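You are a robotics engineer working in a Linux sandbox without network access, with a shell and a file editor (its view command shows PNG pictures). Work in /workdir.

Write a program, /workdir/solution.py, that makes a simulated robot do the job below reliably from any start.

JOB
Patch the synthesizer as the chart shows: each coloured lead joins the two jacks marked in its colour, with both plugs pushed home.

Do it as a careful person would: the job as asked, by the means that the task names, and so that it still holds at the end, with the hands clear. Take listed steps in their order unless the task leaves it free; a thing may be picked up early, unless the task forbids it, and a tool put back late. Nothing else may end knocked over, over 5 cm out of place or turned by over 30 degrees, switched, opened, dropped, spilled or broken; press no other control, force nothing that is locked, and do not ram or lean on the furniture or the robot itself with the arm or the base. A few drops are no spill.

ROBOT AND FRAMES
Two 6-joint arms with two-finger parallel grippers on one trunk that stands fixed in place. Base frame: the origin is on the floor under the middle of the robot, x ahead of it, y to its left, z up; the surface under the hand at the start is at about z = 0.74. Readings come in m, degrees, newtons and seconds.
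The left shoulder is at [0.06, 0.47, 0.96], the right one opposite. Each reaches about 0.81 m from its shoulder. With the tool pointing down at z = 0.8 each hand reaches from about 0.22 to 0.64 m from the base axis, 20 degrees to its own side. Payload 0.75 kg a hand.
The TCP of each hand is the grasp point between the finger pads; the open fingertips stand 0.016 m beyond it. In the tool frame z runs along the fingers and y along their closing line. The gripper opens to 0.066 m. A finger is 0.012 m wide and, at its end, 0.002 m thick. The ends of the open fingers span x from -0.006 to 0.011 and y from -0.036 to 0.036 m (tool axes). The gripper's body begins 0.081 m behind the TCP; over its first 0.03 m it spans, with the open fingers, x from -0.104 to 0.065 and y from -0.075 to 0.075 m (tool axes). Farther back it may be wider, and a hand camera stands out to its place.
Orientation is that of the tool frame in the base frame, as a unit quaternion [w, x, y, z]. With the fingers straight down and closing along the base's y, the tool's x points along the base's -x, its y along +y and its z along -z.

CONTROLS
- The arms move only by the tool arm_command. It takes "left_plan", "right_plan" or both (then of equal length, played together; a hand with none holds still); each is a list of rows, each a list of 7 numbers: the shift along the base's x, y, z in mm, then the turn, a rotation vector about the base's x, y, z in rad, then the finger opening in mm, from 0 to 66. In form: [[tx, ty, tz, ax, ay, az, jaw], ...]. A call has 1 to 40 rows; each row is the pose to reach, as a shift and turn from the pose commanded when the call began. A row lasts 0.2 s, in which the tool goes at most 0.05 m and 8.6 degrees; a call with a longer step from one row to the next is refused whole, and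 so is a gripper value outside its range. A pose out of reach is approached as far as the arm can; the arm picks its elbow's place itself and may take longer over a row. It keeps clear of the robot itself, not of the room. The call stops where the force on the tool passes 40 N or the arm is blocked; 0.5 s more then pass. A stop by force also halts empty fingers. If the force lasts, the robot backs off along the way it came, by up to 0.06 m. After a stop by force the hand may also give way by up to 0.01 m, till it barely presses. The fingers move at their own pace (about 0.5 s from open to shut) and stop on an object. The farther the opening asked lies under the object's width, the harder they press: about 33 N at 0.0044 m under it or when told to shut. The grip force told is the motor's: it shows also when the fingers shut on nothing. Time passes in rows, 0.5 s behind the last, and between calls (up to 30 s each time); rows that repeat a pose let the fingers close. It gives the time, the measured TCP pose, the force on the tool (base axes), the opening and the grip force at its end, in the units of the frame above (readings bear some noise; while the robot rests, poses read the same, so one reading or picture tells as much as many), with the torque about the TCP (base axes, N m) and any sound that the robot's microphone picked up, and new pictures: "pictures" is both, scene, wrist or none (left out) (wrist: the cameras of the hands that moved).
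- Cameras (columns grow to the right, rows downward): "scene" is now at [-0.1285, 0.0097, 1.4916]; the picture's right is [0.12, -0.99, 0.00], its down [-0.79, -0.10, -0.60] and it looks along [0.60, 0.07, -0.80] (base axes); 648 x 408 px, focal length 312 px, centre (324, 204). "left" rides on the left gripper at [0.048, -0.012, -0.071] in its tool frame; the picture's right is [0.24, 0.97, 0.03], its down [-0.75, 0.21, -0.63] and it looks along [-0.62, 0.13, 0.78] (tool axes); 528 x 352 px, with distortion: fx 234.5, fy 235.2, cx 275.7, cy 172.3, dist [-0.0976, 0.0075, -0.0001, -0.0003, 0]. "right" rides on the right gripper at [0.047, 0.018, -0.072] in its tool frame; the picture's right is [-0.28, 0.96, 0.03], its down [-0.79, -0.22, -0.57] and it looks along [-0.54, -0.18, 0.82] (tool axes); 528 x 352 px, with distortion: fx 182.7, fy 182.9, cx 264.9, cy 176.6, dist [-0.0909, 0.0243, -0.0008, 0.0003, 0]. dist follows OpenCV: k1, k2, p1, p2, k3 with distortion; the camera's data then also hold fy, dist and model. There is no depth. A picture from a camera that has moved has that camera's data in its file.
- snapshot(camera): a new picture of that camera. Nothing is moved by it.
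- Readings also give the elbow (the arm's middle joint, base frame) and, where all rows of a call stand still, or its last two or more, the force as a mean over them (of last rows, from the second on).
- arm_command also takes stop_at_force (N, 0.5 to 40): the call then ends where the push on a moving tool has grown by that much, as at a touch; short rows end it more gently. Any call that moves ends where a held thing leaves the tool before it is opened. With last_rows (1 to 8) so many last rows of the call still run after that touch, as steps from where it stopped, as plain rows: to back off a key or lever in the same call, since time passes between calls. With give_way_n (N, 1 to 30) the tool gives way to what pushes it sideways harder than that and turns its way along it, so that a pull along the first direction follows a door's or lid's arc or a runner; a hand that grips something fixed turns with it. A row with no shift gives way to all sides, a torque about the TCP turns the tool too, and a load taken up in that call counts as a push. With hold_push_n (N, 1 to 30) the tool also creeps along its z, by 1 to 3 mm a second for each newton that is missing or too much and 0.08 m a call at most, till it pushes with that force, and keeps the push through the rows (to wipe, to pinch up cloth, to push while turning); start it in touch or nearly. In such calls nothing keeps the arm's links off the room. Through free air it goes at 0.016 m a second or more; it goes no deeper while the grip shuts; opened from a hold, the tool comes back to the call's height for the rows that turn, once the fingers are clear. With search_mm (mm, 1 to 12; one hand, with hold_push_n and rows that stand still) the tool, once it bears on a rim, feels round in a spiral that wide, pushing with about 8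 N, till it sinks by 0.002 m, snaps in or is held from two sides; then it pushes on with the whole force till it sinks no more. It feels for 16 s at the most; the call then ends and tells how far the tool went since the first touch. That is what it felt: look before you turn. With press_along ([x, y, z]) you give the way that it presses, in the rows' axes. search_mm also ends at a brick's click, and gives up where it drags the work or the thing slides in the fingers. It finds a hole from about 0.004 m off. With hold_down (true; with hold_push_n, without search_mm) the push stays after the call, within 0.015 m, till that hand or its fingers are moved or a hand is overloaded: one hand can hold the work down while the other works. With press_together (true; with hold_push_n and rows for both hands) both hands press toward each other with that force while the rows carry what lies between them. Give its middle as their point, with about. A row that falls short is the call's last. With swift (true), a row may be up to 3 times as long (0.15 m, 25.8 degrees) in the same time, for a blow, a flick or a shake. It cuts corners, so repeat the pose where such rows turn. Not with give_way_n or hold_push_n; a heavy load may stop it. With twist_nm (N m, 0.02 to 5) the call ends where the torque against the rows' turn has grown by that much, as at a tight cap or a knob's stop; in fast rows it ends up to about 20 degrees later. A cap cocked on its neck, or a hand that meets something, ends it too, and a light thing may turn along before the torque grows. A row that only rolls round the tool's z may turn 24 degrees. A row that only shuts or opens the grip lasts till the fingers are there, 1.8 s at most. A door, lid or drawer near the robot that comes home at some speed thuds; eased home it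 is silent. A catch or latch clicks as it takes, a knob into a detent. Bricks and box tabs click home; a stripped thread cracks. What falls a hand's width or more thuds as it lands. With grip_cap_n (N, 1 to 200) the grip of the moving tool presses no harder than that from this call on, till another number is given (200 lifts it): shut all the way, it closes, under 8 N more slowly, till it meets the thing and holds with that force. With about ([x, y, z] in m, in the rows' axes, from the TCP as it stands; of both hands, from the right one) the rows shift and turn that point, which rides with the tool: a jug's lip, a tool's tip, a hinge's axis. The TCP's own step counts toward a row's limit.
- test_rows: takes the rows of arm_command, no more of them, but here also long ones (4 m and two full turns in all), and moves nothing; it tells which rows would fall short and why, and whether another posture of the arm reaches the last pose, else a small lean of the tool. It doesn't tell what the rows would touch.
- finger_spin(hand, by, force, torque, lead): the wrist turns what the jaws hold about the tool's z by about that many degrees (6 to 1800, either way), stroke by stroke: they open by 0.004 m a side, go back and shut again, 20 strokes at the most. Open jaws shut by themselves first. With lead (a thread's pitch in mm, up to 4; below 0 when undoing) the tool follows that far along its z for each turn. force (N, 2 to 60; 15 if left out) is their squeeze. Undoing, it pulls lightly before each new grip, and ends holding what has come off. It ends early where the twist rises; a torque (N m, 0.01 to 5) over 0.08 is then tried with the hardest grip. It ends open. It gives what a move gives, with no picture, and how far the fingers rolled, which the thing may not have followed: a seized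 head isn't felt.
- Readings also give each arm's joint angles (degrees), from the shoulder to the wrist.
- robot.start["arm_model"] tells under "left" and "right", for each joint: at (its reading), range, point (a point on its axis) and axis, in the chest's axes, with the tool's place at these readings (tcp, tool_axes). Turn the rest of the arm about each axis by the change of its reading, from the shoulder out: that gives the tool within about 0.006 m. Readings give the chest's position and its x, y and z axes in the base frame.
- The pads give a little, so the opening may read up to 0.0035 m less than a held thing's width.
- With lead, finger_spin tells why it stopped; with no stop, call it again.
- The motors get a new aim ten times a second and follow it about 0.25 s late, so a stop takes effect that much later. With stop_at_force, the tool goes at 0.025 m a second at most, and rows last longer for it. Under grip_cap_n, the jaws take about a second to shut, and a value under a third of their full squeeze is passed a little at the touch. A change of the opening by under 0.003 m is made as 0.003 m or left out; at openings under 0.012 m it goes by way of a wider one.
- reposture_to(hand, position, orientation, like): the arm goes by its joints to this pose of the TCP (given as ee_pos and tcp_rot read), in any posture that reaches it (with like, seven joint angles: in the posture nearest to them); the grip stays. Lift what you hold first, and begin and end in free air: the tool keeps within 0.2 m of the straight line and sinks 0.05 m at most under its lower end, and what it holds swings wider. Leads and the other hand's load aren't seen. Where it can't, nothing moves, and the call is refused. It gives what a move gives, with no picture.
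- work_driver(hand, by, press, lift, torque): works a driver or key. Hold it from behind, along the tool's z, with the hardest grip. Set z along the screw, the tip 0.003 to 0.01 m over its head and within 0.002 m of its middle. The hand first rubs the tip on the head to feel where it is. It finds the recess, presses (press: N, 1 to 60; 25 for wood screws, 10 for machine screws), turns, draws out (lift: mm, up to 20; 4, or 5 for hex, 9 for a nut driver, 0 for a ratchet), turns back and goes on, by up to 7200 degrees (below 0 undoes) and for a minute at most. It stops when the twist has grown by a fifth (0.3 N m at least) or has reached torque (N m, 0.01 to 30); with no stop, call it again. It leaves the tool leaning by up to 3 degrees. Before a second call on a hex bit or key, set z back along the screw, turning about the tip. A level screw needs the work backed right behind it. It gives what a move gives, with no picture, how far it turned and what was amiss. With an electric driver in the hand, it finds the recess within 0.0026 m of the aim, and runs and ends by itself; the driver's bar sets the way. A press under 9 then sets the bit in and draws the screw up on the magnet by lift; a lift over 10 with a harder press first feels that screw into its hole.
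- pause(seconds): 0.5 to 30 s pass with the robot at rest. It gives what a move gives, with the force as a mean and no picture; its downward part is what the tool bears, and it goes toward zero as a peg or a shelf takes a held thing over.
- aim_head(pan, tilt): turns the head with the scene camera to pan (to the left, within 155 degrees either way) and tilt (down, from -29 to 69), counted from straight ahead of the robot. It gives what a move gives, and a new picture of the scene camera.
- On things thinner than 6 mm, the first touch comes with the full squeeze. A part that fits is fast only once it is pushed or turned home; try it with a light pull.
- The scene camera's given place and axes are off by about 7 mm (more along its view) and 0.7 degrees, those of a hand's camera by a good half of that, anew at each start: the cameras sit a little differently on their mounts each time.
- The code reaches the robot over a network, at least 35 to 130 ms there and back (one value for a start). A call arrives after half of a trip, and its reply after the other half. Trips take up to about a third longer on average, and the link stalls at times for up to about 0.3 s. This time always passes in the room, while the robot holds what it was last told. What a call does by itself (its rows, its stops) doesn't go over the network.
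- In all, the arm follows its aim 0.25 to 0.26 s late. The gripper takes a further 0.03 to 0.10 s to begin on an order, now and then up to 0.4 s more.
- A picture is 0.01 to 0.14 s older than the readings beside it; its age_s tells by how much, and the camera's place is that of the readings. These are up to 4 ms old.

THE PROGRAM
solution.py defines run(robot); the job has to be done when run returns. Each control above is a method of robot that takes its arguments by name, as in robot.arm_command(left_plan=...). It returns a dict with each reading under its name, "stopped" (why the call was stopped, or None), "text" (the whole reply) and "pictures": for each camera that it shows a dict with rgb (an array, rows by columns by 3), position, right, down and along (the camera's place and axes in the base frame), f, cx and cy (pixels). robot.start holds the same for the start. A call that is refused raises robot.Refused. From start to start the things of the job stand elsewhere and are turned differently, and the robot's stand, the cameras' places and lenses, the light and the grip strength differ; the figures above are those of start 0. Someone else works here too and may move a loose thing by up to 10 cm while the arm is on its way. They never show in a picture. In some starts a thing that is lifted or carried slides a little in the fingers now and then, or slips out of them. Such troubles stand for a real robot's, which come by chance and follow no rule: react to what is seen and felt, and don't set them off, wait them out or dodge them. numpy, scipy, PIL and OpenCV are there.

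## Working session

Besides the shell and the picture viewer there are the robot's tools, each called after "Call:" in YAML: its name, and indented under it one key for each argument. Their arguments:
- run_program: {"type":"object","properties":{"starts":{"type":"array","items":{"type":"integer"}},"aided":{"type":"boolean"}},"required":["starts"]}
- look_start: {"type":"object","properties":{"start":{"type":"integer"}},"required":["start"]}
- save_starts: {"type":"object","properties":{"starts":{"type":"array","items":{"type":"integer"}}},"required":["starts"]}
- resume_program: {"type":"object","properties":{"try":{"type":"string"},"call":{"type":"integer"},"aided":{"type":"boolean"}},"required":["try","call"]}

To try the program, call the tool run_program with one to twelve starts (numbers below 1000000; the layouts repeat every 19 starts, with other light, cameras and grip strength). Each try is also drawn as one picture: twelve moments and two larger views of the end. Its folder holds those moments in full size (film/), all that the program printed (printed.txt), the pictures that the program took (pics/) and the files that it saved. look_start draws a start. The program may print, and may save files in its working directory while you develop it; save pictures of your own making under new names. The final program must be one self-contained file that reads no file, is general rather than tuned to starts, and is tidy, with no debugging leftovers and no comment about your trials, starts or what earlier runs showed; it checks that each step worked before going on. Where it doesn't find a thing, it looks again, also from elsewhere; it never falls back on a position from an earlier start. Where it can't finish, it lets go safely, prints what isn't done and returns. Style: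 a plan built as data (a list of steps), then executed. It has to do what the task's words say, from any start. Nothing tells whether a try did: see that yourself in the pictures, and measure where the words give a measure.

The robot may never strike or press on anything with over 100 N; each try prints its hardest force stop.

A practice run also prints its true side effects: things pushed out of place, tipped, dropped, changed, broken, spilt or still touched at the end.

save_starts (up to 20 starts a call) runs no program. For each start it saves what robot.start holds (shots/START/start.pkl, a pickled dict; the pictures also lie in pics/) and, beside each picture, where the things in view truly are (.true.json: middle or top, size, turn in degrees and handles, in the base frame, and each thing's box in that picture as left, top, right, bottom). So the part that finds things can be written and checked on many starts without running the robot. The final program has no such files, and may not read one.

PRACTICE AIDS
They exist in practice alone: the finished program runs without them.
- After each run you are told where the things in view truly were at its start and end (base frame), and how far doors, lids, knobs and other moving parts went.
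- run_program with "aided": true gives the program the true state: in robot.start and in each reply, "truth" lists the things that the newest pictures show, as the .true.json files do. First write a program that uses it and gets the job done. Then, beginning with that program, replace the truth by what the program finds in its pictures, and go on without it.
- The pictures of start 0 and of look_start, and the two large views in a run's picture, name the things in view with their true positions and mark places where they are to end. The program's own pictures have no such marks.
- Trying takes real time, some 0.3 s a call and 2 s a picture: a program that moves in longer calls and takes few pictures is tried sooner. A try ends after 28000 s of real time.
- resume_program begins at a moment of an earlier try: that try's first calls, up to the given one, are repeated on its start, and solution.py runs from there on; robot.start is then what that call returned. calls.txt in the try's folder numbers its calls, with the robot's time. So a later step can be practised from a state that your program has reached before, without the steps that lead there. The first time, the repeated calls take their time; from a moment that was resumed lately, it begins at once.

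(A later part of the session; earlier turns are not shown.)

Call:
run_program:
  starts: [76,78,80,81,82,83,85,87,89,90,92,94]

```text
start 76: the program ran to its end; ended at 2069 s after 1354 calls; force stops 0; side effects: none; picture: runs/043_start76/film.png
truly, at the start (base frame, m): red patch lead middle [0.455, -0.305, 0.743]; red plug middle [0.41, -0.213, 0.747], turned 5.0 degrees; red plug middle [0.47, -0.182, 0.747], turned 179.0 degrees; orange patch lead middle [0.455, 0.467, 0.743]; orange plug middle [0.398, 0.38, 0.747], turned -9.0 degrees; orange plug middle [0.447, 0.344, 0.747], turned 147.0 degrees; yellow patch lead middle [0.321, 0.441, 0.743]; yellow plug middle [0.33, 0.324, 0.747], turned -169.0 degrees; yellow plug middle [0.383, 0.348, 0.747], turned -158.0 degrees; green patch lead middle [0.613, 0.449, 0.743]; green plug middle [0.578, 0.348, 0.747], turned 162.0 degrees; green plug middle [0.593, 0.337, 0.747], turned 15.0 degrees; teal patch lead middle [0.677, 0.425, 0.743]; teal plug middle [0.637, 0.321, 0.747], turned 75.0 degrees; teal plug middle [0.688, 0.31, 0.747], turned 171.0 degrees; blue patch lead middle [0.501, -0.273, 0.745]
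truly, at the end (base frame, m): red patch lead middle [0.531, 0.155, 0.859]; red plug middle [0.55, 0.14, 0.803], turned 52.0 degrees; red plug middle [0.571, 0.219, 0.803], turned 165.0 degrees; orange patch lead middle [0.538, 0.153, 0.876]; orange plug middle [0.527, 0.23, 0.803], turned 42.0 degrees; orange plug middle [0.54, 0.1, 0.803], turned 78.0 degrees; yellow patch lead middle [0.507, 0.149, 0.852]; yellow plug middle [0.561, 0.179, 0.803], turned 85.0 degrees; yellow plug middle [0.507, 0.151, 0.803], turned 73.0 degrees; green patch lead middle [0.477, 0.082, 0.88]; green plug middle [0.529, 0.06, 0.803], turned 107.0 degrees; green plug middle [0.463, 0.162, 0.803], turned 6.0 degrees; teal patch lead middle [0.47, 0.045, 0.873]; teal plug middle [0.476, 0.032, 0.803], turned 130.0 degrees; teal plug middle [0.496, 0.111, 0.803], turned 34.0 degrees; blue patch lead middle [0.453, 0.073, 0.874]

start 78: the program ran to its end; ended at 1950 s after 1263 calls; force stops 0; side effects: none; picture: runs/043_start78/film.png
truly, at the start (base frame, m): red patch lead middle [0.448, -0.234, 0.751]; red plug middle [0.421, -0.122, 0.756], turned 122.0 degrees; red plug middle [0.457, -0.119, 0.756], turned 145.0 degrees; orange patch lead middle [0.334, 0.571, 0.753]; orange plug middle [0.336, 0.463, 0.756], turned 12.0 degrees; orange plug middle [0.384, 0.459, 0.756], turned 17.0 degrees; yellow patch lead middle [0.277, 0.495, 0.751]; yellow plug middle [0.225, 0.397, 0.756], turned 164.0 degrees; yellow plug middle [0.29, 0.373, 0.756], turned 161.0 degrees; green patch lead middle [0.51, 0.528, 0.751]; green plug middle [0.481, 0.424, 0.756], turned 177.0 degrees; green plug middle [0.52, 0.407, 0.756], turned 5.0 degrees; teal patch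 lead middle [0.627, 0.496, 0.751]; teal plug middle [0.637, 0.386, 0.756], turned 34.0 degrees; teal plug middle [0.707, 0.401, 0.756], turned -157.0 degrees; blue patch lead middle [0.496, -0.244, 0.751]
truly, at the end (base frame, m): red patch lead middle [0.449, 0.236, 0.888]; red plug middle [0.485, 0.218, 0.817], turned 84.0 degrees; red plug middle [0.478, 0.308, 0.818], turned 148.0 degrees; orange patch lead middle [0.437, 0.205, 0.875]; orange plug middle [0.429, 0.305, 0.817], turned -32.0 degrees; orange plug middle [0.488, 0.173, 0.817], turned 74.0 degrees; yellow patch lead middle [0.439, 0.213, 0.877]; yellow plug middle [0.436, 0.214, 0.817], turned 81.0 degrees; yellow plug middle [0.482, 0.263, 0.817], turned -52.0 degrees; green patch lead middle [0.43, 0.126, 0.878]; green plug middle [0.492, 0.128, 0.817], turned 76.0 degrees; green plug middle [0.386, 0.21, 0.817], turned 33.0 degrees; teal patch lead middle [0.42, 0.104, 0.885]; teal plug middle [0.446, 0.079, 0.819], turned 108.0 degrees; teal plug middle [0.439, 0.169, 0.818], turned 42.0 degrees; blue patch lead middle [0.395, 0.112, 0.862]

start 80: the program ran to its end; ended at 1511 s after 994 calls; force stops 0; side effects: patch green a is still touched; patch green b is still touched; picture: runs/043_start80/film.png
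truly, at the start (base frame, m): red patch lead middle [0.444, -0.348, 0.739]; red plug middle [0.401, -0.256, 0.744], turned 177.0 degrees; red plug middle [0.48, -0.219, 0.744], turned 164.0 degrees; orange patch lead middle [0.415, 0.433, 0.74]; orange plug middle [0.398, 0.319, 0.744], turned -53.0 degrees; orange plug middle [0.434, 0.32, 0.744], turned 3.0 degrees; yellow patch lead middle [0.364, 0.335, 0.739]; yellow plug middle [0.319, 0.229, 0.744], turned 28.0 degrees; yellow plug middle [0.354, 0.22, 0.744], turned -3.0 degrees; green patch lead middle [0.54, 0.374, 0.739]; green plug middle [0.51, 0.257, 0.744], turned 37.0 degrees; green plug middle [0.567, 0.265, 0.744], turned 25.0 degrees; teal patch lead middle [0.701, 0.357, 0.739]; teal plug middle [0.611, 0.274, 0.744], turned -18.0 degrees; teal plug middle [0.733, 0.23, 0.744], turned 180.0 degrees; blue patch lead middle [0.505, -0.408, 0.739]
truly, at the end (base frame, m): red patch lead middle [0.444, -0.348, 0.739]; red plug middle [0.401, -0.256, 0.744], turned 178.0 degrees; red plug middle [0.48, -0.219, 0.744], turned 155.0 degrees; orange patch lead middle [0.415, 0.433, 0.74]; orange plug middle [0.398, 0.319, 0.744], turned -53.0 degrees; orange plug middle [0.434, 0.32, 0.744], turned 3.0 degrees; yellow patch lead middle [0.364, 0.335, 0.739]; yellow plug middle [0.319, 0.229, 0.744], turned 28.0 degrees; yellow plug middle [0.354, 0.22, 0.744], turned -3.0 degrees; green patch lead middle [0.495, 0.131, 1.233]; green plug middle [0.462, 0.125, 1.244], turned 82.0 degrees; green plug middle [0.463, 0.069, 1.241], turned -47.0 degrees; teal patch lead middle [0.442, -0.022, 0.876]; teal plug middle [0.463, 0.045, 0.805], turned 5.0 degrees; blue patch lead middle [0.432, -0.014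, 0.853]; blue plug middle [0.414, 0.048, 0.805], turned 137.0 degrees
EXC

start 81: the program ran to its end; ended at 2317 s after 1520 calls; force stops 1, the hardest at 40 N; side effects: none; picture: runs/043_start81/film.png
truly, at the start (base frame, m): red patch lead middle [0.265, -0.309, 0.741]; red plug middle [0.313, -0.209, 0.744], turned -33.0 degrees; red plug middle [0.338, -0.227, 0.744], turned -35.0 degrees; orange patch lead middle [0.328, 0.419, 0.742]; orange plug middle [0.32, 0.303, 0.745], turned 149.0 degrees; orange plug middle [0.361, 0.321, 0.744], turned 5.0 degrees; yellow patch lead middle [0.264, 0.425, 0.742]; yellow plug middle [0.252, 0.346, 0.744], turned 14.0 degrees; yellow plug middle [0.233, 0.308, 0.744], turned -50.0 degrees; green patch lead middle [0.512, 0.401, 0.74]; green plug middle [0.479, 0.295, 0.744], turned 3.0 degrees; green plug middle [0.515, 0.292, 0.744], turned 161.0 degrees; teal patch lead middle [0.698, 0.289, 0.74]; teal plug middle [0.591, 0.235, 0.744], turned -41.0 degrees; teal plug middle [0.663, 0.183, 0.744], turned 3.0 degrees; blue patch lead middle [0.407, -0.35, 0.74]
truly, at the end (base frame, m): red patch lead middle [0.366, 0.106, 0.866]; red plug middle [0.39, 0.156, 0.797], turned -33.0 degrees; orange patch lead middle [0.371, 0.069, 0.854]; orange plug middle [0.348, 0.145, 0.797], turned 83.0 degrees; yellow patch lead middle [0.37, 0.072, 0.871]; yellow plug middle [0.4, 0.117, 0.797], turned 36.0 degrees; yellow plug middle [0.367, 0.069, 0.799], turned 161.0 degrees; green patch lead middle [0.37, -0.003, 0.853]; green plug middle [0.429, 0.003, 0.797], turned 78.0 degrees; green plug middle [0.326, 0.058, 0.797], turned 46.0 degrees; teal patch lead middle [0.373, -0.037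, 0.872]; blue patch lead middle [0.374, -0.026, 0.851]; blue plug middle [0.335, 0.02, 0.797], turned 137.0 degrees; purple patch lead middle [0.404, -0.057, 0.848]; purple plug middle [0.438, -0.036, 0.797], turned 53.0 degrees; purple plug middle [0.345, -0.018, 0.798], turned -154.0 degrees

start 82: the program ran to its end; ended at 869 s after 566 calls; force stops 3, the hardest at 40 N; side effects: patch pink b is still touched; picture: runs/043_start82/film.png
truly, at the start (base frame, m): red patch lead middle [0.449, -0.342, 0.739]; red plug middle [0.407, -0.229, 0.743], turned -174.0 degrees; red plug middle [0.477, -0.231, 0.743], turned 176.0 degrees; orange patch lead middle [0.453, 0.454, 0.741]; orange plug middle [0.403, 0.357, 0.743], turned 168.0 degrees; orange plug middle [0.442, 0.334, 0.743], turned 169.0 degrees; yellow patch lead middle [0.348, 0.415, 0.742]; yellow plug middle [0.292, 0.299, 0.744], turned -161.0 degrees; yellow plug middle [0.316, 0.346, 0.743], turned 114.0 degrees; green patch lead middle [0.572, 0.447, 0.739]; green plug middle [0.536, 0.345, 0.743], turned 6.0 degrees; green plug middle [0.585, 0.326, 0.743], turned 173.0 degrees; teal patch lead middle [0.658, 0.366, 0.739]; teal plug middle [0.664, 0.248, 0.743], turned 19.0 degrees; teal plug middle [0.731, 0.275, 0.743], turned -167.0 degrees; blue patch lead middle [0.663, -0.227, 0.739]
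truly, at the end (base frame, m): red patch lead middle [0.449, -0.342, 0.739]; red plug middle [0.407, -0.229, 0.743], turned -174.0 degrees; red plug middle [0.477, -0.231, 0.743], turned 176.0 degrees; orange patch lead middle [0.454, 0.454, 0.739]; orange plug middle [0.404, 0.356, 0.744], turned 153.0 degrees; orange plug middle [0.443, 0.334, 0.744], turned -1.0 degrees; yellow patch lead middle [0.348, 0.415, 0.742]; yellow plug middle [0.292, 0.299, 0.744], turned -161.0 degrees; yellow plug middle [0.316, 0.346, 0.743], turned 114.0 degrees; green plug middle [0.536, 0.345, 0.743], turned 6.0 degrees; green plug middle [0.585, 0.326, 0.743], turned 173.0 degrees; teal patch lead middle [0.658, 0.366, 0.739]; teal plug middle [0.664, 0.248, 0.743], turned 19.0 degrees; teal plug middle [0.731, 0.275, 0.743], turned -167.0 degrees; blue patch lead middle [0.663, -0.227, 0.739]; purple patch lead middle [0.523, -0.34, 0.741]
EXC

start 83: the program ran to its end; ended at 2175 s after 1371 calls; force stops 0; side effects: none; picture: runs/043_start83/film.png
truly, at the start (base frame, m): red patch lead middle [0.375, -0.244, 0.736]; red plug middle [0.328, -0.148, 0.74], turned 14.0 degrees; red plug middle [0.365, -0.126, 0.74], turned 21.0 degrees; orange patch lead middle [0.399, 0.492, 0.736]; orange plug middle [0.365, 0.392, 0.74], turned 174.0 degrees; orange plug middle [0.405, 0.37, 0.74], turned 142.0 degrees; yellow patch lead middle [0.317, 0.464, 0.736]; yellow plug middle [0.276, 0.357, 0.74], turned 2.0 degrees; yellow plug middle [0.348, 0.348, 0.74], turned 14.0 degrees; green patch lead middle [0.543, 0.489, 0.736]; green plug middle [0.507, 0.389, 0.74], turned 172.0 degrees; green plug middle [0.531, 0.372, 0.74], turned 159.0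 degrees; teal patch lead middle [0.689, 0.413, 0.736]; teal plug middle [0.578, 0.386, 0.74], turned -27.0 degrees; teal plug middle [0.614, 0.319, 0.74], turned 128.0 degrees; blue patch lead middle [0.44, -0.265, 0.736]
truly, at the end (base frame, m): red patch lead middle [0.427, 0.192, 0.861]; red plug middle [0.445, 0.261, 0.8], turned -178.0 degrees; orange patch lead middle [0.408, 0.166, 0.841]; orange plug middle [0.465, 0.134, 0.799], turned 86.0 degrees; orange plug middle [0.399, 0.254, 0.799], turned 48.0 degrees; yellow patch lead middle [0.419, 0.164, 0.847]; yellow plug middle [0.452, 0.219, 0.799], turned 10.0 degrees; yellow plug middle [0.412, 0.169, 0.799], turned 95.0 degrees; green patch lead middle [0.42, 0.083, 0.854]; green plug middle [0.472, 0.091, 0.799], turned 45.0 degrees; green plug middle [0.366, 0.162, 0.799], turned -11.0 degrees; teal patch lead middle [0.406, 0.063, 0.867]; teal plug middle [0.432, 0.042, 0.799], turned 79.0 degrees; blue patch lead middle [0.402, 0.068, 0.84]; blue plug middle [0.372, 0.119, 0.799], turned -172.0 degrees; purple patch lead middle [0.429, 0.036, 0.848]

start 85: the program ran to its end; ended at 2010 s after 1336 calls; force stops 0; side effects: none; picture: runs/043_start85/film.png
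truly, at the start (base frame, m): red patch lead middle [0.405, -0.299, 0.738]; red plug middle [0.411, -0.187, 0.742], turned 164.0 degrees; red plug middle [0.446, -0.195, 0.742], turned 149.0 degrees; orange patch lead middle [0.437, 0.441, 0.741]; orange plug middle [0.398, 0.382, 0.742], turned -3.0 degrees; orange plug middle [0.39, 0.319, 0.742], turned -50.0 degrees; yellow patch lead middle [0.323, 0.455, 0.738]; yellow plug middle [0.312, 0.344, 0.742], turned 171.0 degrees; yellow plug middle [0.374, 0.349, 0.741], turned -170.0 degrees; green patch lead middle [0.591, 0.482, 0.738]; green plug middle [0.556, 0.376, 0.742], turned 16.0 degrees; green plug middle [0.591, 0.37, 0.742], turned 163.0 degrees; teal patch lead middle [0.669, 0.46, 0.738]; teal plug middle [0.618, 0.348, 0.742], turned -10.0 degrees; teal plug middle [0.728, 0.358, 0.742], turned 61.0 degrees; blue patch lead middle [0.509, -0.265, 0.738]
truly, at the end (base frame, m): red patch lead middle [0.497, 0.175, 0.871]; red plug middle [0.518, 0.24, 0.797], turned 138.0 degrees; red plug middle [0.512, 0.159, 0.798], turned 83.0 degrees; orange patch lead middle [0.472, 0.159, 0.87]; orange plug middle [0.473, 0.244, 0.797], turned 23.0 degrees; orange plug middle [0.509, 0.118, 0.797], turned 85.0 degrees; yellow patch lead middle [0.468, 0.159, 0.854]; yellow plug middle [0.515, 0.2, 0.797], turned 103.0 degrees; yellow plug middle [0.467, 0.162, 0.798], turned 97.0 degrees; green patch lead middle [0.453, 0.086, 0.863]; green plug middle [0.506, 0.077, 0.799], turned 118.0 degrees; green plug middle [0.422, 0.166, 0.797], turned 59.0 degrees; teal patch lead middle [0.442, 0.055, 0.866]; teal plug middle [0.458, 0.039, 0.798], turned 120.0 degrees; teal plug middle [0.464, 0.121,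 0.798], turned 26.0 degrees; blue patch lead middle [0.415, 0.074, 0.871]

start 87: the program ran to its end; ended at 2078 s after 1367 calls; force stops 2, the hardest at 40 N; side effects: none; picture: runs/043_start87/film.png
truly, at the start (base frame, m): red patch lead middle [0.269, -0.227, 0.737]; red plug middle [0.217, -0.124, 0.742], turned 30.0 degrees; red plug middle [0.252, -0.114, 0.742], turned 172.0 degrees; orange patch lead middle [0.293, 0.408, 0.738]; orange plug middle [0.284, 0.294, 0.741], turned 2.0 degrees; orange plug middle [0.32, 0.296, 0.741], turned 9.0 degrees; yellow patch lead middle [0.256, 0.403, 0.738]; yellow plug middle [0.202, 0.302, 0.741], turned -19.0 degrees; yellow plug middle [0.234, 0.29, 0.741], turned -16.0 degrees; green patch lead middle [0.428, 0.413, 0.737]; green plug middle [0.425, 0.299, 0.742], turned 25.0 degrees; green plug middle [0.46, 0.303, 0.742], turned 178.0 degrees; teal patch lead middle [0.558, 0.428, 0.737]; teal plug middle [0.499, 0.299, 0.741], turned -7.0 degrees; teal plug middle [0.6, 0.344, 0.742], turned 161.0 degrees; blue patch lead middle [0.382, -0.31, 0.737]
truly, at the end (base frame, m): red patch lead middle [0.399, 0.106, 0.867]; red plug middle [0.405, 0.191, 0.802], turned 129.0 degrees; red plug middle [0.414, 0.103, 0.803], turned 79.0 degrees; orange patch lead middle [0.363, 0.106, 0.854]; orange plug middle [0.418, 0.059, 0.802], turned 91.0 degrees; orange plug middle [0.357, 0.187, 0.802], turned -23.0 degrees; yellow patch lead middle [0.363, 0.094, 0.86]; yellow plug middle [0.409, 0.147, 0.802], turned -49.0 degrees; yellow plug middle [0.365, 0.098, 0.803], turned 89.0 degrees; green patch lead middle [0.365, 0.022, 0.855]; green plug middle [0.317, 0.094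, 0.802], turned 30.0 degrees; green plug middle [0.422, 0.014, 0.802], turned 63.0 degrees; teal patch lead middle [0.35, -0.03, 0.868]; teal plug middle [0.378, -0.035, 0.802], turned 98.0 degrees; teal plug middle [0.37, 0.054, 0.802], turned -13.0 degrees; blue patch lead middle [0.333, -0.016, 0.849]

start 89: the program ran to its end; ended at 260 s after 139 calls; force stops 0; side effects: patch white b is still touched; picture: runs/043_start89/film.png
truly, at the start (base frame, m): red patch lead middle [0.419, -0.272, 0.748]; red plug middle [0.388, -0.173, 0.752], turned 125.0 degrees; red plug middle [0.428, -0.155, 0.752], turned 168.0 degrees; orange patch lead middle [0.321, 0.441, 0.748]; orange plug middle [0.348, 0.338, 0.752], turned 7.0 degrees; orange plug middle [0.366, 0.343, 0.752], turned -171.0 degrees; yellow patch lead middle [0.248, 0.314, 0.751]; yellow plug middle [0.268, 0.192, 0.753], turned -161.0 degrees; yellow plug middle [0.274, 0.248, 0.752], turned 153.0 degrees; green patch lead middle [0.438, 0.471, 0.75]; green plug middle [0.46, 0.355, 0.752], turned 11.0 degrees; green plug middle [0.49, 0.385, 0.752], turned 10.0 degrees; teal patch lead middle [0.549, 0.494, 0.748]; teal plug middle [0.529, 0.391, 0.752], turned -176.0 degrees; teal plug middle [0.58, 0.379, 0.752], turned 162.0 degrees; blue patch lead middle [0.518, -0.285, 0.748]
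truly, at the end (base frame, m): red patch lead middle [0.419, -0.272, 0.748]; red plug middle [0.388, -0.173, 0.752], turned 125.0 degrees; red plug middle [0.428, -0.155, 0.752], turned 168.0 degrees; orange patch lead middle [0.322, 0.441, 0.748]; orange plug middle [0.348, 0.338, 0.752], turned 7.0 degrees; orange plug middle [0.365, 0.343, 0.752], turned -171.0 degrees; yellow patch lead middle [0.248, 0.314, 0.751]; yellow plug middle [0.268, 0.192, 0.753], turned -161.0 degrees; yellow plug middle [0.274, 0.248, 0.752], turned 153.0 degrees; green patch lead middle [0.441, 0.476, 0.748]; green plug middle [0.461, 0.365, 0.752], turned -177.0 degrees; green plug middle [0.494, 0.382, 0.752], turned 179.0 degrees; teal patch lead middle [0.549, 0.494, 0.748]; teal plug middle [0.529, 0.391, 0.752], turned -176.0 degrees; teal plug middle [0.58, 0.379, 0.752], turned 162.0 degrees; blue patch lead middle [0.518, -0.285, 0.748]
EXC

start 90: the program ran to its end; ended at 2057 s after 1349 calls; force stops 2, the hardest at 40 N; side effects: none; picture: runs/043_start90/film.png
truly, at the start (base frame, m): red patch lead middle [0.358, -0.356, 0.751]; red plug middle [0.343, -0.242, 0.754], turned 2.0 degrees; red plug middle [0.374, -0.251, 0.754], turned 0.0 degrees; orange patch lead middle [0.479, 0.408, 0.752]; orange plug middle [0.359, 0.432, 0.754], turned 102.0 degrees; orange plug middle [0.42, 0.287, 0.754], turned 162.0 degrees; yellow patch lead middle [0.325, 0.335, 0.75]; yellow plug middle [0.345, 0.209, 0.754], turned -167.0 degrees; yellow plug middle [0.394, 0.263, 0.754], turned -161.0 degrees; green patch lead middle [0.598, 0.403, 0.75]; green plug middle [0.564, 0.296, 0.754], turned -8.0 degrees; green plug middle [0.598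, 0.291, 0.754], turned 165.0 degrees; teal patch lead middle [0.673, 0.378, 0.75]; teal plug middle [0.669, 0.266, 0.754], turned 168.0 degrees; teal plug middle [0.738, 0.28, 0.754], turned 72.0 degrees; blue patch lead middle [0.408, -0.36, 0.752]
truly, at the end (base frame, m): red patch lead middle [0.511, 0.078, 0.865]; red plug middle [0.529, 0.072, 0.81], turned 50.0 degrees; red plug middle [0.532, 0.154, 0.811], turned -142.0 degrees; orange patch lead middle [0.484, 0.068, 0.852]; orange plug middle [0.487, 0.155, 0.81], turned 117.0 degrees; orange plug middle [0.528, 0.031, 0.81], turned 1.0 degrees; yellow patch lead middle [0.48, 0.07, 0.865]; yellow plug middle [0.53, 0.113, 0.81], turned 88.0 degrees; yellow plug middle [0.484, 0.073, 0.81], turned 91.0 degrees; green patch lead middle [0.475, -0.015, 0.874]; green plug middle [0.526, -0.01, 0.81], turned 118.0 degrees; green plug middle [0.439, 0.075, 0.81], turned -26.0 degrees; teal patch lead middle [0.46, -0.031, 0.874]; teal plug middle [0.48, -0.05, 0.811], turned 127.0 degrees; teal plug middle [0.483, 0.032, 0.81], turned 38.0 degrees; blue patch lead middle [0.442, -0.027, 0.844]

start 92: the program ran to its end; ended at 2142 s after 1383 calls; force stops 2, the hardest at 40 N; side effects: none; picture: runs/043_start92/film.png
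truly, at the start (base frame, m): red patch lead middle [0.388, -0.322, 0.737]; red plug middle [0.368, -0.211, 0.741], turned 22.0 degrees; red plug middle [0.404, -0.21, 0.741], turned 170.0 degrees; orange patch lead middle [0.356, 0.485, 0.737]; orange plug middle [0.317, 0.379, 0.741], turned 38.0 degrees; orange plug middle [0.355, 0.371, 0.741], turned 165.0 degrees; yellow patch lead middle [0.224, 0.416, 0.737]; yellow plug middle [0.246, 0.301, 0.741], turned -164.0 degrees; yellow plug middle [0.292, 0.328, 0.741], turned -156.0 degrees; green patch lead middle [0.519, 0.455, 0.737]; green plug middle [0.472, 0.352, 0.741], turned -180.0 degrees; green plug middle [0.534, 0.341, 0.741], turned 156.0 degrees; teal patch lead middle [0.611, 0.433, 0.737]; teal plug middle [0.574, 0.327, 0.741], turned -1.0 degrees; teal plug middle [0.609, 0.321, 0.741], turned 38.0 degrees; blue patch lead middle [0.443, -0.335, 0.737]
truly, at the end (base frame, m): red patch lead middle [0.433, 0.104, 0.86]; red plug middle [0.438, 0.175, 0.798], turned 170.0 degrees; red plug middle [0.456, 0.094, 0.798], turned 75.0 degrees; orange patch lead middle [0.42, 0.094, 0.851]; orange plug middle [0.394, 0.166, 0.798], turned 43.0 degrees; orange plug middle [0.465, 0.053, 0.798], turned 82.0 degrees; yellow patch lead middle [0.4, 0.09, 0.854]; yellow plug middle [0.447, 0.134, 0.799], turned 21.0 degrees; yellow plug middle [0.412, 0.084, 0.798], turned 73.0 degrees; green patch lead middle [0.429, -0.006, 0.848]; green plug middle [0.474, 0.012, 0.798], turned 73.0 degrees; green plug middle [0.367, 0.074, 0.798], turned -32.0 degrees; teal patch lead middle [0.42, -0.035, 0.88]; teal plug middle [0.439, -0.039, 0.799], turned 117.0 degrees; teal plug middle [0.421, 0.043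, 0.798], turned -7.0 degrees; blue patch lead middle [0.402, -0.018, 0.851]

start 94: the program ran to its end; ended at 2098 s after 1354 calls; force stops 0; side effects: patch red b is still touched; patch red a is still touched; patch red is still touched; picture: runs/043_start94/film.png
truly, at the start (base frame, m): red patch lead middle [0.425, -0.17, 0.751]; red plug middle [0.469, -0.064, 0.755], turned 142.0 degrees; red plug middle [0.503, -0.092, 0.755], turned 141.0 degrees; orange patch lead middle [0.305, 0.499, 0.751]; orange plug middle [0.301, 0.386, 0.755], turned 17.0 degrees; orange plug middle [0.326, 0.392, 0.755], turned -180.0 degrees; yellow patch lead middle [0.246, 0.456, 0.751]; yellow plug middle [0.269, 0.34, 0.755], turned 26.0 degrees; green patch lead middle [0.453, 0.548, 0.751]; green plug middle [0.437, 0.444, 0.755], turned 4.0 degrees; green plug middle [0.463, 0.433, 0.755], turned 173.0 degrees; teal patch lead middle [0.581, 0.507, 0.751]; teal plug middle [0.566, 0.398, 0.755], turned 17.0 degrees; teal plug middle [0.657, 0.407, 0.755], turned -159.0 degrees; blue patch lead middle [0.513, -0.21, 0.751]; blue plug middle [0.558, -0.104, 0.755], turned 140.0 degrees
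truly, at the end (base frame, m): red patch lead middle [0.383, 0.078, 1.251]; red plug middle [0.323, 0.059, 1.25], turned 104.0 degrees; red plug middle [0.354, 0.119, 1.226], turned 39.0 degrees; orange patch lead middle [0.416, 0.21, 0.866]; orange plug middle [0.411, 0.295, 0.81], turned 38.0 degrees; yellow patch lead middle [0.436, 0.212, 0.881]; yellow plug middle [0.462, 0.263, 0.81], turned -15.0 degrees; green patch lead middle [0.426, 0.138, 0.876]; green plug middle [0.381, 0.208, 0.81], turned 27.0 degrees; teal patch lead middle [0.425, 0.11, 0.881]; blue patch lead middle [0.423, 0.118, 0.858]; blue plug middle [0.388, 0.168, 0.81], turned 123.0 degrees; purple patch lead middle [0.448, 0.074, 0.858]; purple plug middle [0.395, 0.128, 0.81], turned 161.0 degrees; pink patch lead middle [0.459, 0.036, 0.848]; pink plug middle [0.402, 0.088, 0.81], turned 163.0 degrees
EXC
```

```bash
cd /workdir; python sm.py 43
```

```text
start76 
  white: P74 H106 C120 HANG120 Ir137.. H164 T179 Ir185.. L212 
  pink: P220 H239 C251 Il269.. H293 <pink plug has turned in right hand> H297 T309 Il315.. L339 
  purple: P344 H360 C372 Il388.. H413 T428 Il435.. L461 
  blue: P469 H486 C498 Il514.. H545 T560 Il567.. L591 
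  teal: P599 H615 H625 C637 Il653bb.. H714 T729 Il735.. L757 
  green: P765 H783 <right hand does not see green plug> H788 H800 C812 HANG812 Il829bb.. H895 T909 Il915.. L937 
  orange: P945 H965 H975 C987 Il1003.. H1031 T1046 Il1054.. L1077 
  yellow: P1085 H1101 H1111 C1123 Il1139.. H1168 T1181 Il1189.. L1212 
  red: P1220 H1236 C1248 HANG1248 Il1265.. H1293 T1308 Il1315.. L1341 <SEATED 18>
start78 
  white: P74 H94 H104 C116 Il132.. H156 T171 Il177.. L200 
  pink: P208 H227 C239 Il255.. H284 T299 Il305.. L332 
  purple: P340 H356 C368 Il384.. H411 T426 Il432.. L454 
  blue: P462 H479 C491 Il507.. H534 T547 <right hand got no good hold> T555 Il561.. L586 
  teal: P594 H610 H620 C632 Il648.. H682 T695 Il701.. L727 
  green: P735 H751 H763 C775 Il791.. H816 T831 Il837.. L863 
  orange: P871 H887 H897 C909 Il925.. H950 T963 Il969.. L991 
  yellow: P999 H1018 H1028 C1040 Il1056.. H1083 T1096 Il1102.. L1124 
  red: P1132 H1152 C1164 Il1180.. H1206 T1219 Il1225.. L1250 <SEATED 18>
start80 
  white: P74 H90 C102 Ir118.. H147 T160 Ir166.. L189 
  pink: P197 H216 H226 C238 Ir254.. H285 T300 Ir306.. L339 
  purple: P347 H367 H379 C391 Ir407.. H436 T451 Ir457bb... L535 
  blue: P543 H560 C572 Il588.. H615 T628 Il634.. L656 
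  teal: P664 H684 H694 C706 Il722.. H756 T770 Il776.. L802 
  green: P810 H826 H836 C848 Il865bb. S926 <green plug does not find its jack> Il929b... <NOT SNAPPED> S991 <green plug does not go home>
start81 
  white: P74 H90 C102 Ir118.. H143 T158 Ir164.. L189 
  pink: P197 H216 C228 Il244.. H270 T284 Il290.. L311 
  purple: P319 H340 C352 Il368.. H390 T403 Il409.. L432 
  blue: P440 H460 C472 Il488.. H516 T529 Il535.. L559 
  teal: P567 H587 H597 C609 Il625.. H654 T667 Il673.. L697 
  green: P705 <a move was stopped: stopped in row 5 (right hand): force on > P710 H726 H736 C748 Il764.. H791 T804 <right hand got no good hold> T812 Il818.. L840 
  orange: P848 H877 H887 C899 Il915.. H944 T957 Il963.. L989 
  yellow: P994 H1025 H1035 C1047 Il1064bb.. H1129 T1142 Il1148bb...... S1252 <yellow plug does not find its jack> T1255 Il1261bb.. L1326 
  red: P1335 H1355 C1367 Il1383.. S1402 <red plug does not find its jack> Il1405b... H1461 T1475 Il1481.. L1507 <SEATED 18>
start82 
  white: P74 H90 <right hand does not see white plug> H93 <right hand does not see white plug> H96 <right hand does not see white plug> H99 C111 Ir127.. H153 T167 Ir173.. L196 
  pink: P204 H226 H236 C248 Ir264.. H293 T306 Ir312.. <NOT SNAPPED> S363 <pink plug does not go home> T366 Ir372b.. <NOT SNAPPED> <a move was stopped: stopped in row 7 (right hand): force on > <a move was stopped: stopped in row 4 (right hand): force on > T439 <a move was stopped: stopped in row 7 (right hand): force on > T446 Ir452 S463 <pink plug does not find its jack> T466 Ir472b...... S563 <pink plug does not find its jack>
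start83 
  white: P74 H102 C114 Ir130.. H156 T171 Ir177.. L203 
  pink: P211 H230 C242 Il258 S269 <pink plug does not find its jack> Il272b... H327 T342 Il348.. L373 
  purple: P381 H397 C409 Il426.. H453 T468 Il475.. L502 
  blue: P510 H526 C538 Il554.. H579 T594 Il600.. L628 
  teal: P636 H652 H664 C676 Il692bb.. H755 T768 Il774.. L797 
  green: P805 H821 H833 C845 Il861... H897 T911 Il919.. L946 
  orange: P954 H970 H980 C992 Il1008.. H1035 T1048 Il1056... L1089 
  yellow: P1097 H1118 H1128 C1140 Il1156.. H1179 T1192 Il1198.. L1225 
  red: P1233 H1251 C1263 Il1279.. H1313 T1326 Il1332.. L1358 <SEATED 18>
start85 
  white: P74 H106 C118 Ir134.. H156 T169 Ir175.. L199 
  pink: P207 H223 C235 Il251.. H280 T295 Il301.. L328 
  purple: P336 H352 C364 Il382.. H409 T424 Il431.. L456 
  blue: P464 H483 C495 Il511.. H534 T547 Il554.. L579 
  teal: P587 H603 H613 C625 Il641.. H665 T679 Il685.. L709 
  green: P717 H733 H743 C755 Il771bb.. H838 T853 Il861.. L886 
  orange: P891 H912 H922 C934 Il950.. H978 T993 Il999.. L1025 
  yellow: P1033 H1052 H1062 C1074 Il1090.. H1118 T1131 Il1137bb.. L1198 
  red: P1207 H1224 C1236 Il1253.. H1279 T1294 Il1300.. L1323 <SEATED 18>
start87 
  white: P74 H94 C106 Ir122.. H147 T160 Ir166.. L194 
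  pink: P202 H219 C231 Il247.. H277 T290 Il296.. L323 
  purple: P331 H347 C359 Il375.. H404 T419 Il425.. L452 
  blue: P461 H478 C490 Il506.. H534 T547 Il553.. L579 
  teal: P587 <a move was stopped: stopped in row 6 (right hand): force on > P592 H608 H618 C630 Il646bb.. H713 T726 Il732.. L759 
  green: P768 <a move was stopped: stopped in row 6 (right hand): force on > P773 H789 H801 C813 Il829.. H858 T871 Il877.. L900 
  orange: P905 H938 H948 C960 Il976.. H1003 T1016 <right hand got no good hold> T1024 Il1030.. L1055 
  yellow: P1060 H1089 H1099 C1111 Il1127.. H1157 T1170 Il1176.. L1198 
  red: P1207 H1247 C1259 Il1275.. H1307 T1323 Il1331.. L1357 <SEATED 18>
start89 
  white: P74 H102 C114 <left hand does not see white plug> C116 HANG116 <left hand does not see white plug> C119 HANG119 <left hand does not see white plug> C122 HANG122 <left hand does not see white plug> C125 HANG125 <left hand does not see white plug> Ir128 S136 <white plug does not find its jack>
start90 
  white: P74 H90 C102 Ir118.. H145 T162 Ir168.. L191 
  pink: P199 H216 H228 C240 Ir256.. H283 T298 Ir304.. L335 
  purple: P343 H363 H373 C385 Ir401.. H431 T446 Ir452.. L478 
  blue: P486 H503 C515 Il531.. H563 T578 Il584.. L605 
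  teal: P613 <a move was stopped: stopped in row 5 (right hand): force on > P618 H638 H650 C662 Il678bb.. H739 T753 Il761.. L785 
  green: P793 H809 H821 C833 Il849.. H875 T890 Il896.. L922 
  orange: P930 <a move was stopped: stopped in row 5 (right hand): force on > P935 H951 H961 C973 Il989.. H1016 T1031 Il1039.. L1061 
  yellow: P1069 H1087 H1097 C1109 Il1125.. H1154 T1167 Il1173.. L1200 
  red: P1209 H1234 C1249 Il1265.. H1292 T1307 Il1315.. L1339 <SEATED 18>
start92 
  white: P74 H90 <right hand does not see white plug> H95 C107 <left hand does not see white plug> C111 HANG111 Ir128.. H155 T170 Ir176.. L204 
  pink: P212 H231 H241 C253 Ir269.. H299 T314 Ir320... L363 
  purple: P371 H387 C399 Il415.. H441 T456 Il462.. L488 
  blue: P496 H515 C527 Il543.. H570 T583 Il589.. L614 
  teal: P619 <a move was stopped: stopped in row 6 (right hand): force on > P624 H640 H652 C664 Il680bb.. H743 T756 Il762.. L784 
  green: P792 <a move was stopped: stopped in row 7 (right hand): force on > P797 H813 H823 C835 Il851.. H879 T894 Il900.. L924 
  orange: P932 H948 H958 C970 Il986.. H1013 T1026 Il1033.. L1057 
  yellow: P1065 H1081 H1091 C1103 Il1119.. H1146 T1159 Il1166.. L1194 
  red: P1202 H1228 C1243 Il1259bb.. H1327 T1340 Il1347.. L1373 <SEATED 18>
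start94 
  white: P74 H102 H112 C124 Il140.. H165 T182 Il188... L221 
  pink: P229 H245 C257 Il273.. H299 T314 <right hand got no good hold> T322 Il329.. L355 
  purple: P363 H400 C412 Il428.. H452 T467 Il473.. L495 
  blue: P503 H520 C532 Il548.. H572 T586 Il592.. L614 
  teal: P622 H638 H648 C660 Il676bb.. H740 T753 Il759.. L785 
  green: P793 H812 H824 C836 Il852.. H880 T894 Il902.. L926 
  orange: P934 H950 H960 C972 Il988.. H1014 T1027 Il1035.. L1058 
  yellow: P1066 H1086 H1096 C1108 Il1124.. H1153 T1166 Il1172.. L1198 
  red: P1206 H1225 C1237 Il1253.. <NOT SNAPPED> S1293 <red plug does not go home> Il1296b.. <NOT SNAPPED> S1351 <red plug does not go home>
```

```bash
cd /workdir && for s in 80 82 89 94; do tail -12 runs/043_start$s/out.txt | cut -c1-200; echo ----; done
```

```text
    carry_out(rig, step)
  File "solution.py", line 2234, in carry_out
    action, *arguments = advance(rig, step, worker, jacks, failures)
  File "solution.py", line 2393, in advance
    checkpoint((rig, PLAN)); return _advance(rig, step, *a)
  File "solution.py", line 2280, in checkpoint
    open("state_%d.bin" % PROXY.n, "wb").write(_dumps(state)); print("CHECKPOINT", PROXY.n, tag)
  File "solution.py", line 2278, in _dumps
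    b = io.BytesIO(); _Pickler(b).dump(o); return zlib.compress(b.getvalue(), 1)
  File "solution.py", line 2273, in persistent_id
    if isinstance(o, Hold): return next(n for n in ("BY_PIN", "BY_BODY", "READY", "BY_CABLE") if globals()[n] is o)
StopIteration
----
    carry_out(rig, step)
  File "solution.py", line 2234, in carry_out
    action, *arguments = advance(rig, step, worker, jacks, failures)
  File "solution.py", line 2393, in advance
    checkpoint((rig, PLAN)); return _advance(rig, step, *a)
  File "solution.py", line 2280, in checkpoint
    open("state_%d.bin" % PROXY.n, "wb").write(_dumps(state)); print("CHECKPOINT", PROXY.n, tag)
  File "solution.py", line 2278, in _dumps
    b = io.BytesIO(); _Pickler(b).dump(o); return zlib.compress(b.getvalue(), 1)
  File "solution.py", line 2273, in persistent_id
    if isinstance(o, Hold): return next(n for n in ("BY_PIN", "BY_BODY", "READY", "BY_CABLE") if globals()[n] is o)
StopIteration
----
    carry_out(rig, step)
  File "solution.py", line 2234, in carry_out
    action, *arguments = advance(rig, step, worker, jacks, failures)
  File "solution.py", line 2393, in advance
    checkpoint((rig, PLAN)); return _advance(rig, step, *a)
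  File "solution.py", line 2280, in checkpoint
    open("state_%d.bin" % PROXY.n, "wb").write(_dumps(state)); print("CHECKPOINT", PROXY.n, tag)
  File "solution.py", line 2278, in _dumps
    b = io.BytesIO(); _Pickler(b).dump(o); return zlib.compress(b.getvalue(), 1)
  File "solution.py", line 2273, in persistent_id
    if isinstance(o, Hold): return next(n for n in ("BY_PIN", "BY_BODY", "READY", "BY_CABLE") if globals()[n] is o)
StopIteration
----
    carry_out(rig, step)
  File "solution.py", line 2234, in carry_out
    action, *arguments = advance(rig, step, worker, jacks, failures)
  File "solution.py", line 2393, in advance
    checkpoint((rig, PLAN)); return _advance(rig, step, *a)
  File "solution.py", line 2280, in checkpoint
    open("state_%d.bin" % PROXY.n, "wb").write(_dumps(state)); print("CHECKPOINT", PROXY.n, tag)
  File "solution.py", line 2278, in _dumps
    b = io.BytesIO(); _Pickler(b).dump(o); return zlib.compress(b.getvalue(), 1)
  File "solution.py", line 2273, in persistent_id
    if isinstance(o, Hold): return next(n for n in ("BY_PIN", "BY_BODY", "READY", "BY_CABLE") if globals()[n] is o)
StopIteration
----
```

```bash
cd /workdir && cat src/seat.py
```

```text
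# ---------------------------------------------------------------------------------------------- plugging in

DIPS = np.array([(0, 0, 0), (0, 0, 0), (2, 0, 0), (-2, 0, 0), (0, 1.8, 0), (0, -1.8, 0)]) / 1000    # ahead and left of the aim
FIRST_PUSH = 14.0    # N


def plan_seating(rig, arm, jack, held=None):
    """The heading and slant with which an arm best plugs into a jack, facing the other arm, and their cost."""
    room, wish = rig.room, -0.9 * arm.side + 0.5 * np.sin(2.1 * rig.room.tries[jack])

    def cost(v):
        home = room.home(jack, v[:, 0])
        tool = grasp(home, READY, v[:, 1]) if held is None else home @ inverse(held)
        return (arm_crowding(room, arm, arm.kin.solve(tool), 22, wading=0.05) + arm.kin.strain(arm.kin.solve(shifted(tool, UP * 0.1)))
                + ((v[:, 0] - wish) / 0.8) ** 2 + ((v[:, 1] - 0.4) / 0.15) ** 2)

    return minimise(cost, [bearing(room.jacks[jack] - arm.kin.shoulder), 0.4], [0.7, 0.12], 200, 5)


class Seating:
    """One plug's way into one jack."""

    def __init__(self, rig, arm, colour, jack):
        self.rig, self.arm, self.colour, self.pin = rig, arm, colour, PIN_LENGTH * rig.room.size
        self.forward = plan_seating(rig, arm, jack, arm.held)[0][0]
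        self.tries = rig.room.tries[jack]
        self.home = rig.room.home(jack, self.forward)
        self.fix = pose()                    # turns the arm's own idea of a pose into the true one
        self.aim, self.steer = None, None    # joint aims with the tip at the jack's mouth, and their change as it shifts
        self.entry = None                    # the tool's pose as the tip came to the panel

    def over(self, height, aside=0.0):
        """The tool pose with the plug's tip this high over the jack."""
        return inverse(self.fix) @ shifted(self.home, UP * (self.pin + height) + aside) @ inverse(self.arm.held)

    def waiting(self):
        """Joint angles well above the jack."""
        highs = self.arm.kin.solve(np.array([self.over(0.09), self.over(0.07)]))
        return highs[np.argmin(self.arm.kin.strain(highs) + [0, 2])]

    @property
    def tip(self):
        return apply(self.fix @ self.arm.tool @ self.arm.held, UP * self.pin) - self.home[:3, 3]

    def see_jacks(self):
        view = self.rig.look(self.arm)
        seen = sight_panel(view.at(self.fix @ view.place), self.rig.room.panel, self.rig.room.size, (0.005, 0.003))
        if seen:
            self.fix = seen[0].place @ inverse(view.place)

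    def cable_near(self):
        """Whether the newest picture shows a coloured cable over the jack's ring."""
        ring = apply(inverse(self.fix), self.home[:3, 3] + UP * 0.002 + heading(np.arange(40) * np.pi / 20) * 0.0075)
        rgb = sample(cv2.blur(self.arm.view.rgb, (3, 3)), self.arm.view.project(ring)) * self.arm.tint.gain
        return np.mean((length(chroma(rgb)) > 0.25) & (rgb.max(axis=1) > 35)) > 0.06

    def firm(self, play=0.0009):
        """Where the plug is seen in the fingers; None if it has slid."""
        held, slid = see_held(self.rig, self.arm, self.colour)
        return held if (0.002 if slid is None else slid) < play * (1 + self.tries) else None

    def stir(self):
        """Come down in circles, to part the cables that pass over the jack; the plug's body would take them down with it."""
        circles = zip(np.linspace(0.04, 0.008, 36), heading(self.forward + np.arange(36) * np.pi / 6) * 0.013)
        self.rig.go(self.arm, *[self.over(*place) for place in circles], self.over(0.012), speed=0.04, free=False)
        self.rig.go(self.arm, self.over(0.008))

    def brush(self, reach, height):
        """Push cables that lie on the panel away from the jack with the plug's tip, in strokes to all sides."""
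        for way in heading(self.forward + np.arange(5) * 0.8 * np.pi):
            self.rig.go(self.arm, self.over(0.012), self.over(height), speed=0.04)
            self.rig.go(self.arm, self.over(height, way * reach), speed=0.025, free=False)
            self.rig.go(self.arm, self.over(0.012, way * reach))
        self.rig.go(self.arm, self.over(0.014), self.over(0.007), speed=0.04)

    def take_aim(self):
        """Come down over the jack and clear it. Work out how to steer the tip from there with the sticky waist at rest."""
        arm = self.arm
        self.rig.go(arm, self.over(0.04))
        held = self.firm()
        if held is None:
            return False
        arm.held = held
        self.see_jacks()
        self.stir()
        self.see_jacks()
        for reach, anyway in ((0.014, False), (0.023, self.tries)):
            if anyway or self.cable_near():
                self.brush(reach, 0.0015 + 0.0005 * (self.tries % 3))
                self.see_jacks()
                if self.firm(0.0025) is None:
                    return False
        axes, pivots = arm.kin.axes(arm.q)
        slope = np.hstack([np.cross(axes, apply(arm.tool @ arm.held, UP * self.pin) - pivots), 0.02 * axes])
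        self.steer = np.pad(np.linalg.pinv(slope[1:])[:3], ((0, 0), (1, 0)))
        self.aim = np.r_[arm.reading[0], arm.kin.solve(arm.aim)[1:]] - self.tip @ self.steer
        return True

    def stroke(self, aside, height):
        """Rise and come straight down to a height; tell what the tip missed that place by."""
        heights = np.r_[0.008, 0.02, np.linspace(0.02, height, 4 + (height < 0))]
        self.rig.command({self.arm: self.arm.kin.forward(self.aim + (aside + np.outer(heights, UP)) @ self.steer)})
        self.entry = shifted(self.arm.tool, -UP * self.tip[2])
        return self.tip - aside - UP * height

    def find_hole(self):
        """Dip the tip into the jack, after rehearsing the stroke in the air. Dragged, it would turn the plug in the fingers."""
        arm, self.rig.snapped = self.arm, False
        for attempt, aside in enumerate(DIPS @ about(Z, -self.forward)):
            for rehearsal in range(5):
                miss = self.stroke(aside, 0.006)
                self.aim -= miss @ self.steer * (0.5 if attempt + rehearsal else 0.9)
                if length(miss * [1, 1, 0.4]) < 0.0007:
                    break
            self.stroke(aside, -0.002)
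            for force in (6.0, 9.0, 12.0):
                self.press([force] * 2)
                if self.tip[2] < -0.006:
                    self.press([FIRST_PUSH] * 2)
                    return self.tip[2] < -0.0105
            if self.firm(0.0015) is None:
                break
            sight = apply(arm.tool @ arm.held, UP * self.pin) - arm.view.eye
            error = sight / sight[2] * np.clip(self.tip[2] + 0.0005, -0.002, 0.003) * 0.8 / (1 + attempt) ** 2
            arm.held, self.aim = shifted(arm.held, -error @ arm.tool[:3, :3]), self.aim + error @ self.steer
        return False

    def press(self, newtons, rocking=0.0):
        """Push down with these forces, one a row, while rocking the plug about the jack."""
        place = apply(inverse(self.fix), self.home[:3, 3])
        leans = rocking * heading(np.arange(len(newtons)) * 0.8) * np.hanning(len(newtons))[:, None] ** 0.3
        tool = shifted(self.entry, UP * (self.tip[2] - 0.002 * (newtons[-1] > 0 > self.tip[2] + 0.003)))
        path = self.arm.kin.solve(pose(turn(leans), place) @ shifted(tool, -place))
        self.rig.play({self.arm: path}, np.outer(newtons, self.arm.kin.torques(path[0], place, -UP)))

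    def push_home(self, extra):
        """Push harder while the plug does not go on, until it is heard to snap in. Over the last stretch, where a
        cable may be caught under its body, push only by `extra` (N) harder."""
        force, most, stalls, gone = FIRST_PUSH, np.inf, 0, np.inf
        for _ in range(16):
            left = self.tip[2] + self.pin
            if self.rig.snapped or stalls > (3 if force < most else 0) or left < -0.008 or length(self.tip[:2]) > 0.007:
                break
            most = min(most, force + extra) if left < 0.006 else most
            if gone < 0.002:
                spare = 32 - max(force + 2, length(self.arm.force))
                stalls += (spare < 5 or force == most) and gone < 0.0007
                force = min(force + min(4, spare), most)
            self.press([force] * (10 if stalls else 2), 0.015 * min(stalls, 2))
            gone = left - self.tip[2] - self.pin
        self.press(np.linspace(force, 0, 5)[1:])
        return self.rig.snapped

    def see_standing(self):
        """The pose, by the arm's own idea, of the plug that stands in the jack between the fingers, or None."""
        guess = inverse(self.fix @ self.arm.tool) @ shifted(self.home, UP * 0.003)
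        plug = see_own(self.rig, self.arm, self.colour, guess, [0.003, 0.003, 0.0007, 0.001, 0.006])
        return None if plug is None else self.arm.tool @ plug

    def pull_out(self):
        """Take the plug anew where it stands and rock it out of the jack; the fingers may slip off on the way."""
        rig, arm, slant = self.rig, self.arm, np.arcsin(self.arm.held[0, 2])
        for _ in range(3):
            plug = self.see_standing()
            if plug is not None:
                let_go(rig, arm, 23)
                rig.go(arm, grasp(shifted(plug, -UP * 0.001), READY, slant), free=False)
                close_on(rig, arm, READY, plug, UP)
            tool, self.entry = arm.tool, shifted(arm.tool, -UP * self.tip[2])
            for force in np.arange(10, 29, 3):
                if self.tip[2] < -0.012 and arm.grips(READY):
                    self.press([-force] * 8, 0.02)
            if arm.grips(READY):
                rig.go(arm, self.over(0.02), free=False)
            if arm.grips(READY):
                return True
            let_go(rig, arm, 23)
            rig.go(arm, shifted(tool, UP * 0.01), free=False)
        return False


def drop_cable(rig, helper):
    if helper.hold is BY_CABLE:
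        let_go(rig, helper, BY_CABLE.jaw)
        withdraw(rig, helper, 2)


def cover(ends, middles, jacks):
    """How much a lead's loop lies over some jacks, for each of these places of its middle in the panel's frame."""
    legs = np.hstack([np.linspace(JACKS[end], middles * LEVEL, 16, axis=1) for end in ends])
    return np.exp(-length(legs[:, :, None] - JACKS[list(jacks)]).min(axis=1) / 0.015).sum(axis=1)


def lay_cable(rig, helper, later):
    """Draw the lead's loop out flat toward the front and let it go there, clear of the jacks that are needed later."""
    room, worker = rig.room, rig.other(helper)
    tails = [room.tail(room.home(jack)) for jack in room.ends]
    centre = room.jacks[room.ends].mean(axis=0)

    def cost(v):
        middles, q = upright(v), holding(helper, upright(v))
        local = apply(inverse(room.panel), v[:, :3])
        return (crowding(rig, {helper: q}, {helper: BY_CABLE.jaw}, fixed=parked(worker)) + 0.3 * length(q - helper.q) ** 2
                + excess(-room.gap(v[:, :3]), -0.04, 0.01) + ((local[:, 2] - 0.05) / 0.02) ** 2 + (middles[:, 2, 2] / 0.6) ** 2
                + sum(excess(spare, 0.02, 0.03) for spare in leg_slacks(tails, middles)) + 6 * cover(room.ends, local / room.size, later)
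                + excess(unit(v[:, :3] - centre) @ room.panel[:3, 0], -0.5, 0.4))

    values = feasible(rig, cost, [[*centre + [-0.09, 0.04 * helper.side, 0.07], 0.9 * helper.side * np.sin(a), 0.9 * np.cos(a), -helper.side * a]
                                  for a in (0.6, 1.3)], [0.03, 0.05, 0.02, 0.3, 0.3, 0.4], 500, 10)
    travel(rig, {helper: holding(helper, upright(values)), worker: parked(worker)})
    room.loops.extend(apply(inverse(room.panel), [(centre + values[:3]) / 2, values[:3]]))
    drop_cable(rig, helper)


def plug_in(rig, arm, colour, jack):
    """Put the held plug into a jack and push it until it snaps home."""
    track_panel(rig)
    room, helper, seating = rig.room, rig.other(arm), Seating(rig, arm, colour, jack)
    high = seating.waiting()
    travel(rig, {arm: high, helper: plan_waiting(rig, helper, seating.home, high) if helper.hold else parked(helper)}, 0.15)
    entered = seating.take_aim() and seating.find_hole()
    snapped = entered and seating.push_home(4 + seating.tries ** 2)
    if not entered or (not snapped and seating.tries < 6 and seating.pull_out()):
        room.tries[jack] += 1
        rig.go(arm, seating.over(0.04))
        drop_cable(rig, helper)
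        withdraw(rig, arm, 3)
        show_plug(rig, arm, colour)
        if seating.tries % 3 == 1:
            arm.hold = ASKEW
        raise Trouble("the %s plug does not %s" % (colour, "go home" if entered else "find its jack"))
    let_go(rig, arm, 23)
    room.seated[jack] = colour
    if not snapped:
        room.loose.add(jack)
    rig.go(arm, shifted(arm.tool, UP * 0.02))
    withdraw(rig, arm, 2 if helper.hold else 4)


def unplug(rig, arm, colour):
    """Where a lead's fallen end cannot be picked up, draw its other plug out again and lift the lead by that."""
    room, jack = rig.room, rig.room.anchor
    arm.held, arm.jaw = inverse(grasp(pose(), READY, plan_seating(rig, arm, jack)[0][1])), READY.jaw
    room.tries[jack] += bool(rig.retries)
    seating = Seating(rig, arm, colour, jack)
    travel(rig, {arm: seating.waiting(), rig.other(arm): parked(rig.other(arm))})
    for height in (0.025, 0.0):
        rig.go(arm, seating.over(height))
        seating.see_jacks()
    rig.go(arm, seating.over(-seating.pin), speed=0.03, free=False)
    close_on(rig, arm, READY, inverse(seating.fix) @ seating.home, UP)
    if not seating.pull_out():
        raise Trouble("the %s plug does not come out" % colour)
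    del room.seated[jack]
    room.loose.discard(jack)
    lift_lead(rig, arm)
    show_plug(rig, arm, colour)


def plan_waiting(rig, helper, home, high):
    """Joint angles in which the other hand keeps the lead's second plug, or its middle, while a plug goes home."""
    room, low = rig.room, holding(rig.other(helper), home)
    if helper.hold is BY_CABLE:
        place = (home[:3, 3] + room.jacks[room.anchor]) / 2 + [-0.03, 0.09 * helper.side, 0.11]
        lean, play, wary = [0.6 * helper.side, 0.2], 0.6, 0.015
    else:
        place = home[:3, 3] + [-0.13, 0.09 * helper.side, 0.16]
        lean, play, wary = [-0.1 * helper.side, 0.5], 0.25, 0.03

    def cost(v):
        q = holding(helper, upright(v))
        return (crowding(rig, {helper: q}, wary=wary, fixed=low) + 0.5 * crowding(rig, {helper: q}, wary=wary, fixed=high)
                + excess(-droop(room, upright(v)), -0.2, 0.15) + (length(v[:, :3] - place) / 0.04) ** 2 + (length(v[:, 3:5] - lean) / play) ** 2)

    return holding(helper, upright(feasible(rig, cost, [[*place, *lean, -helper.side * a] for a in (0.6, 1.3)],
                                            [0.05, 0.05, 0.03, 0.3, 0.3, 0.4], 400, 10)))
```

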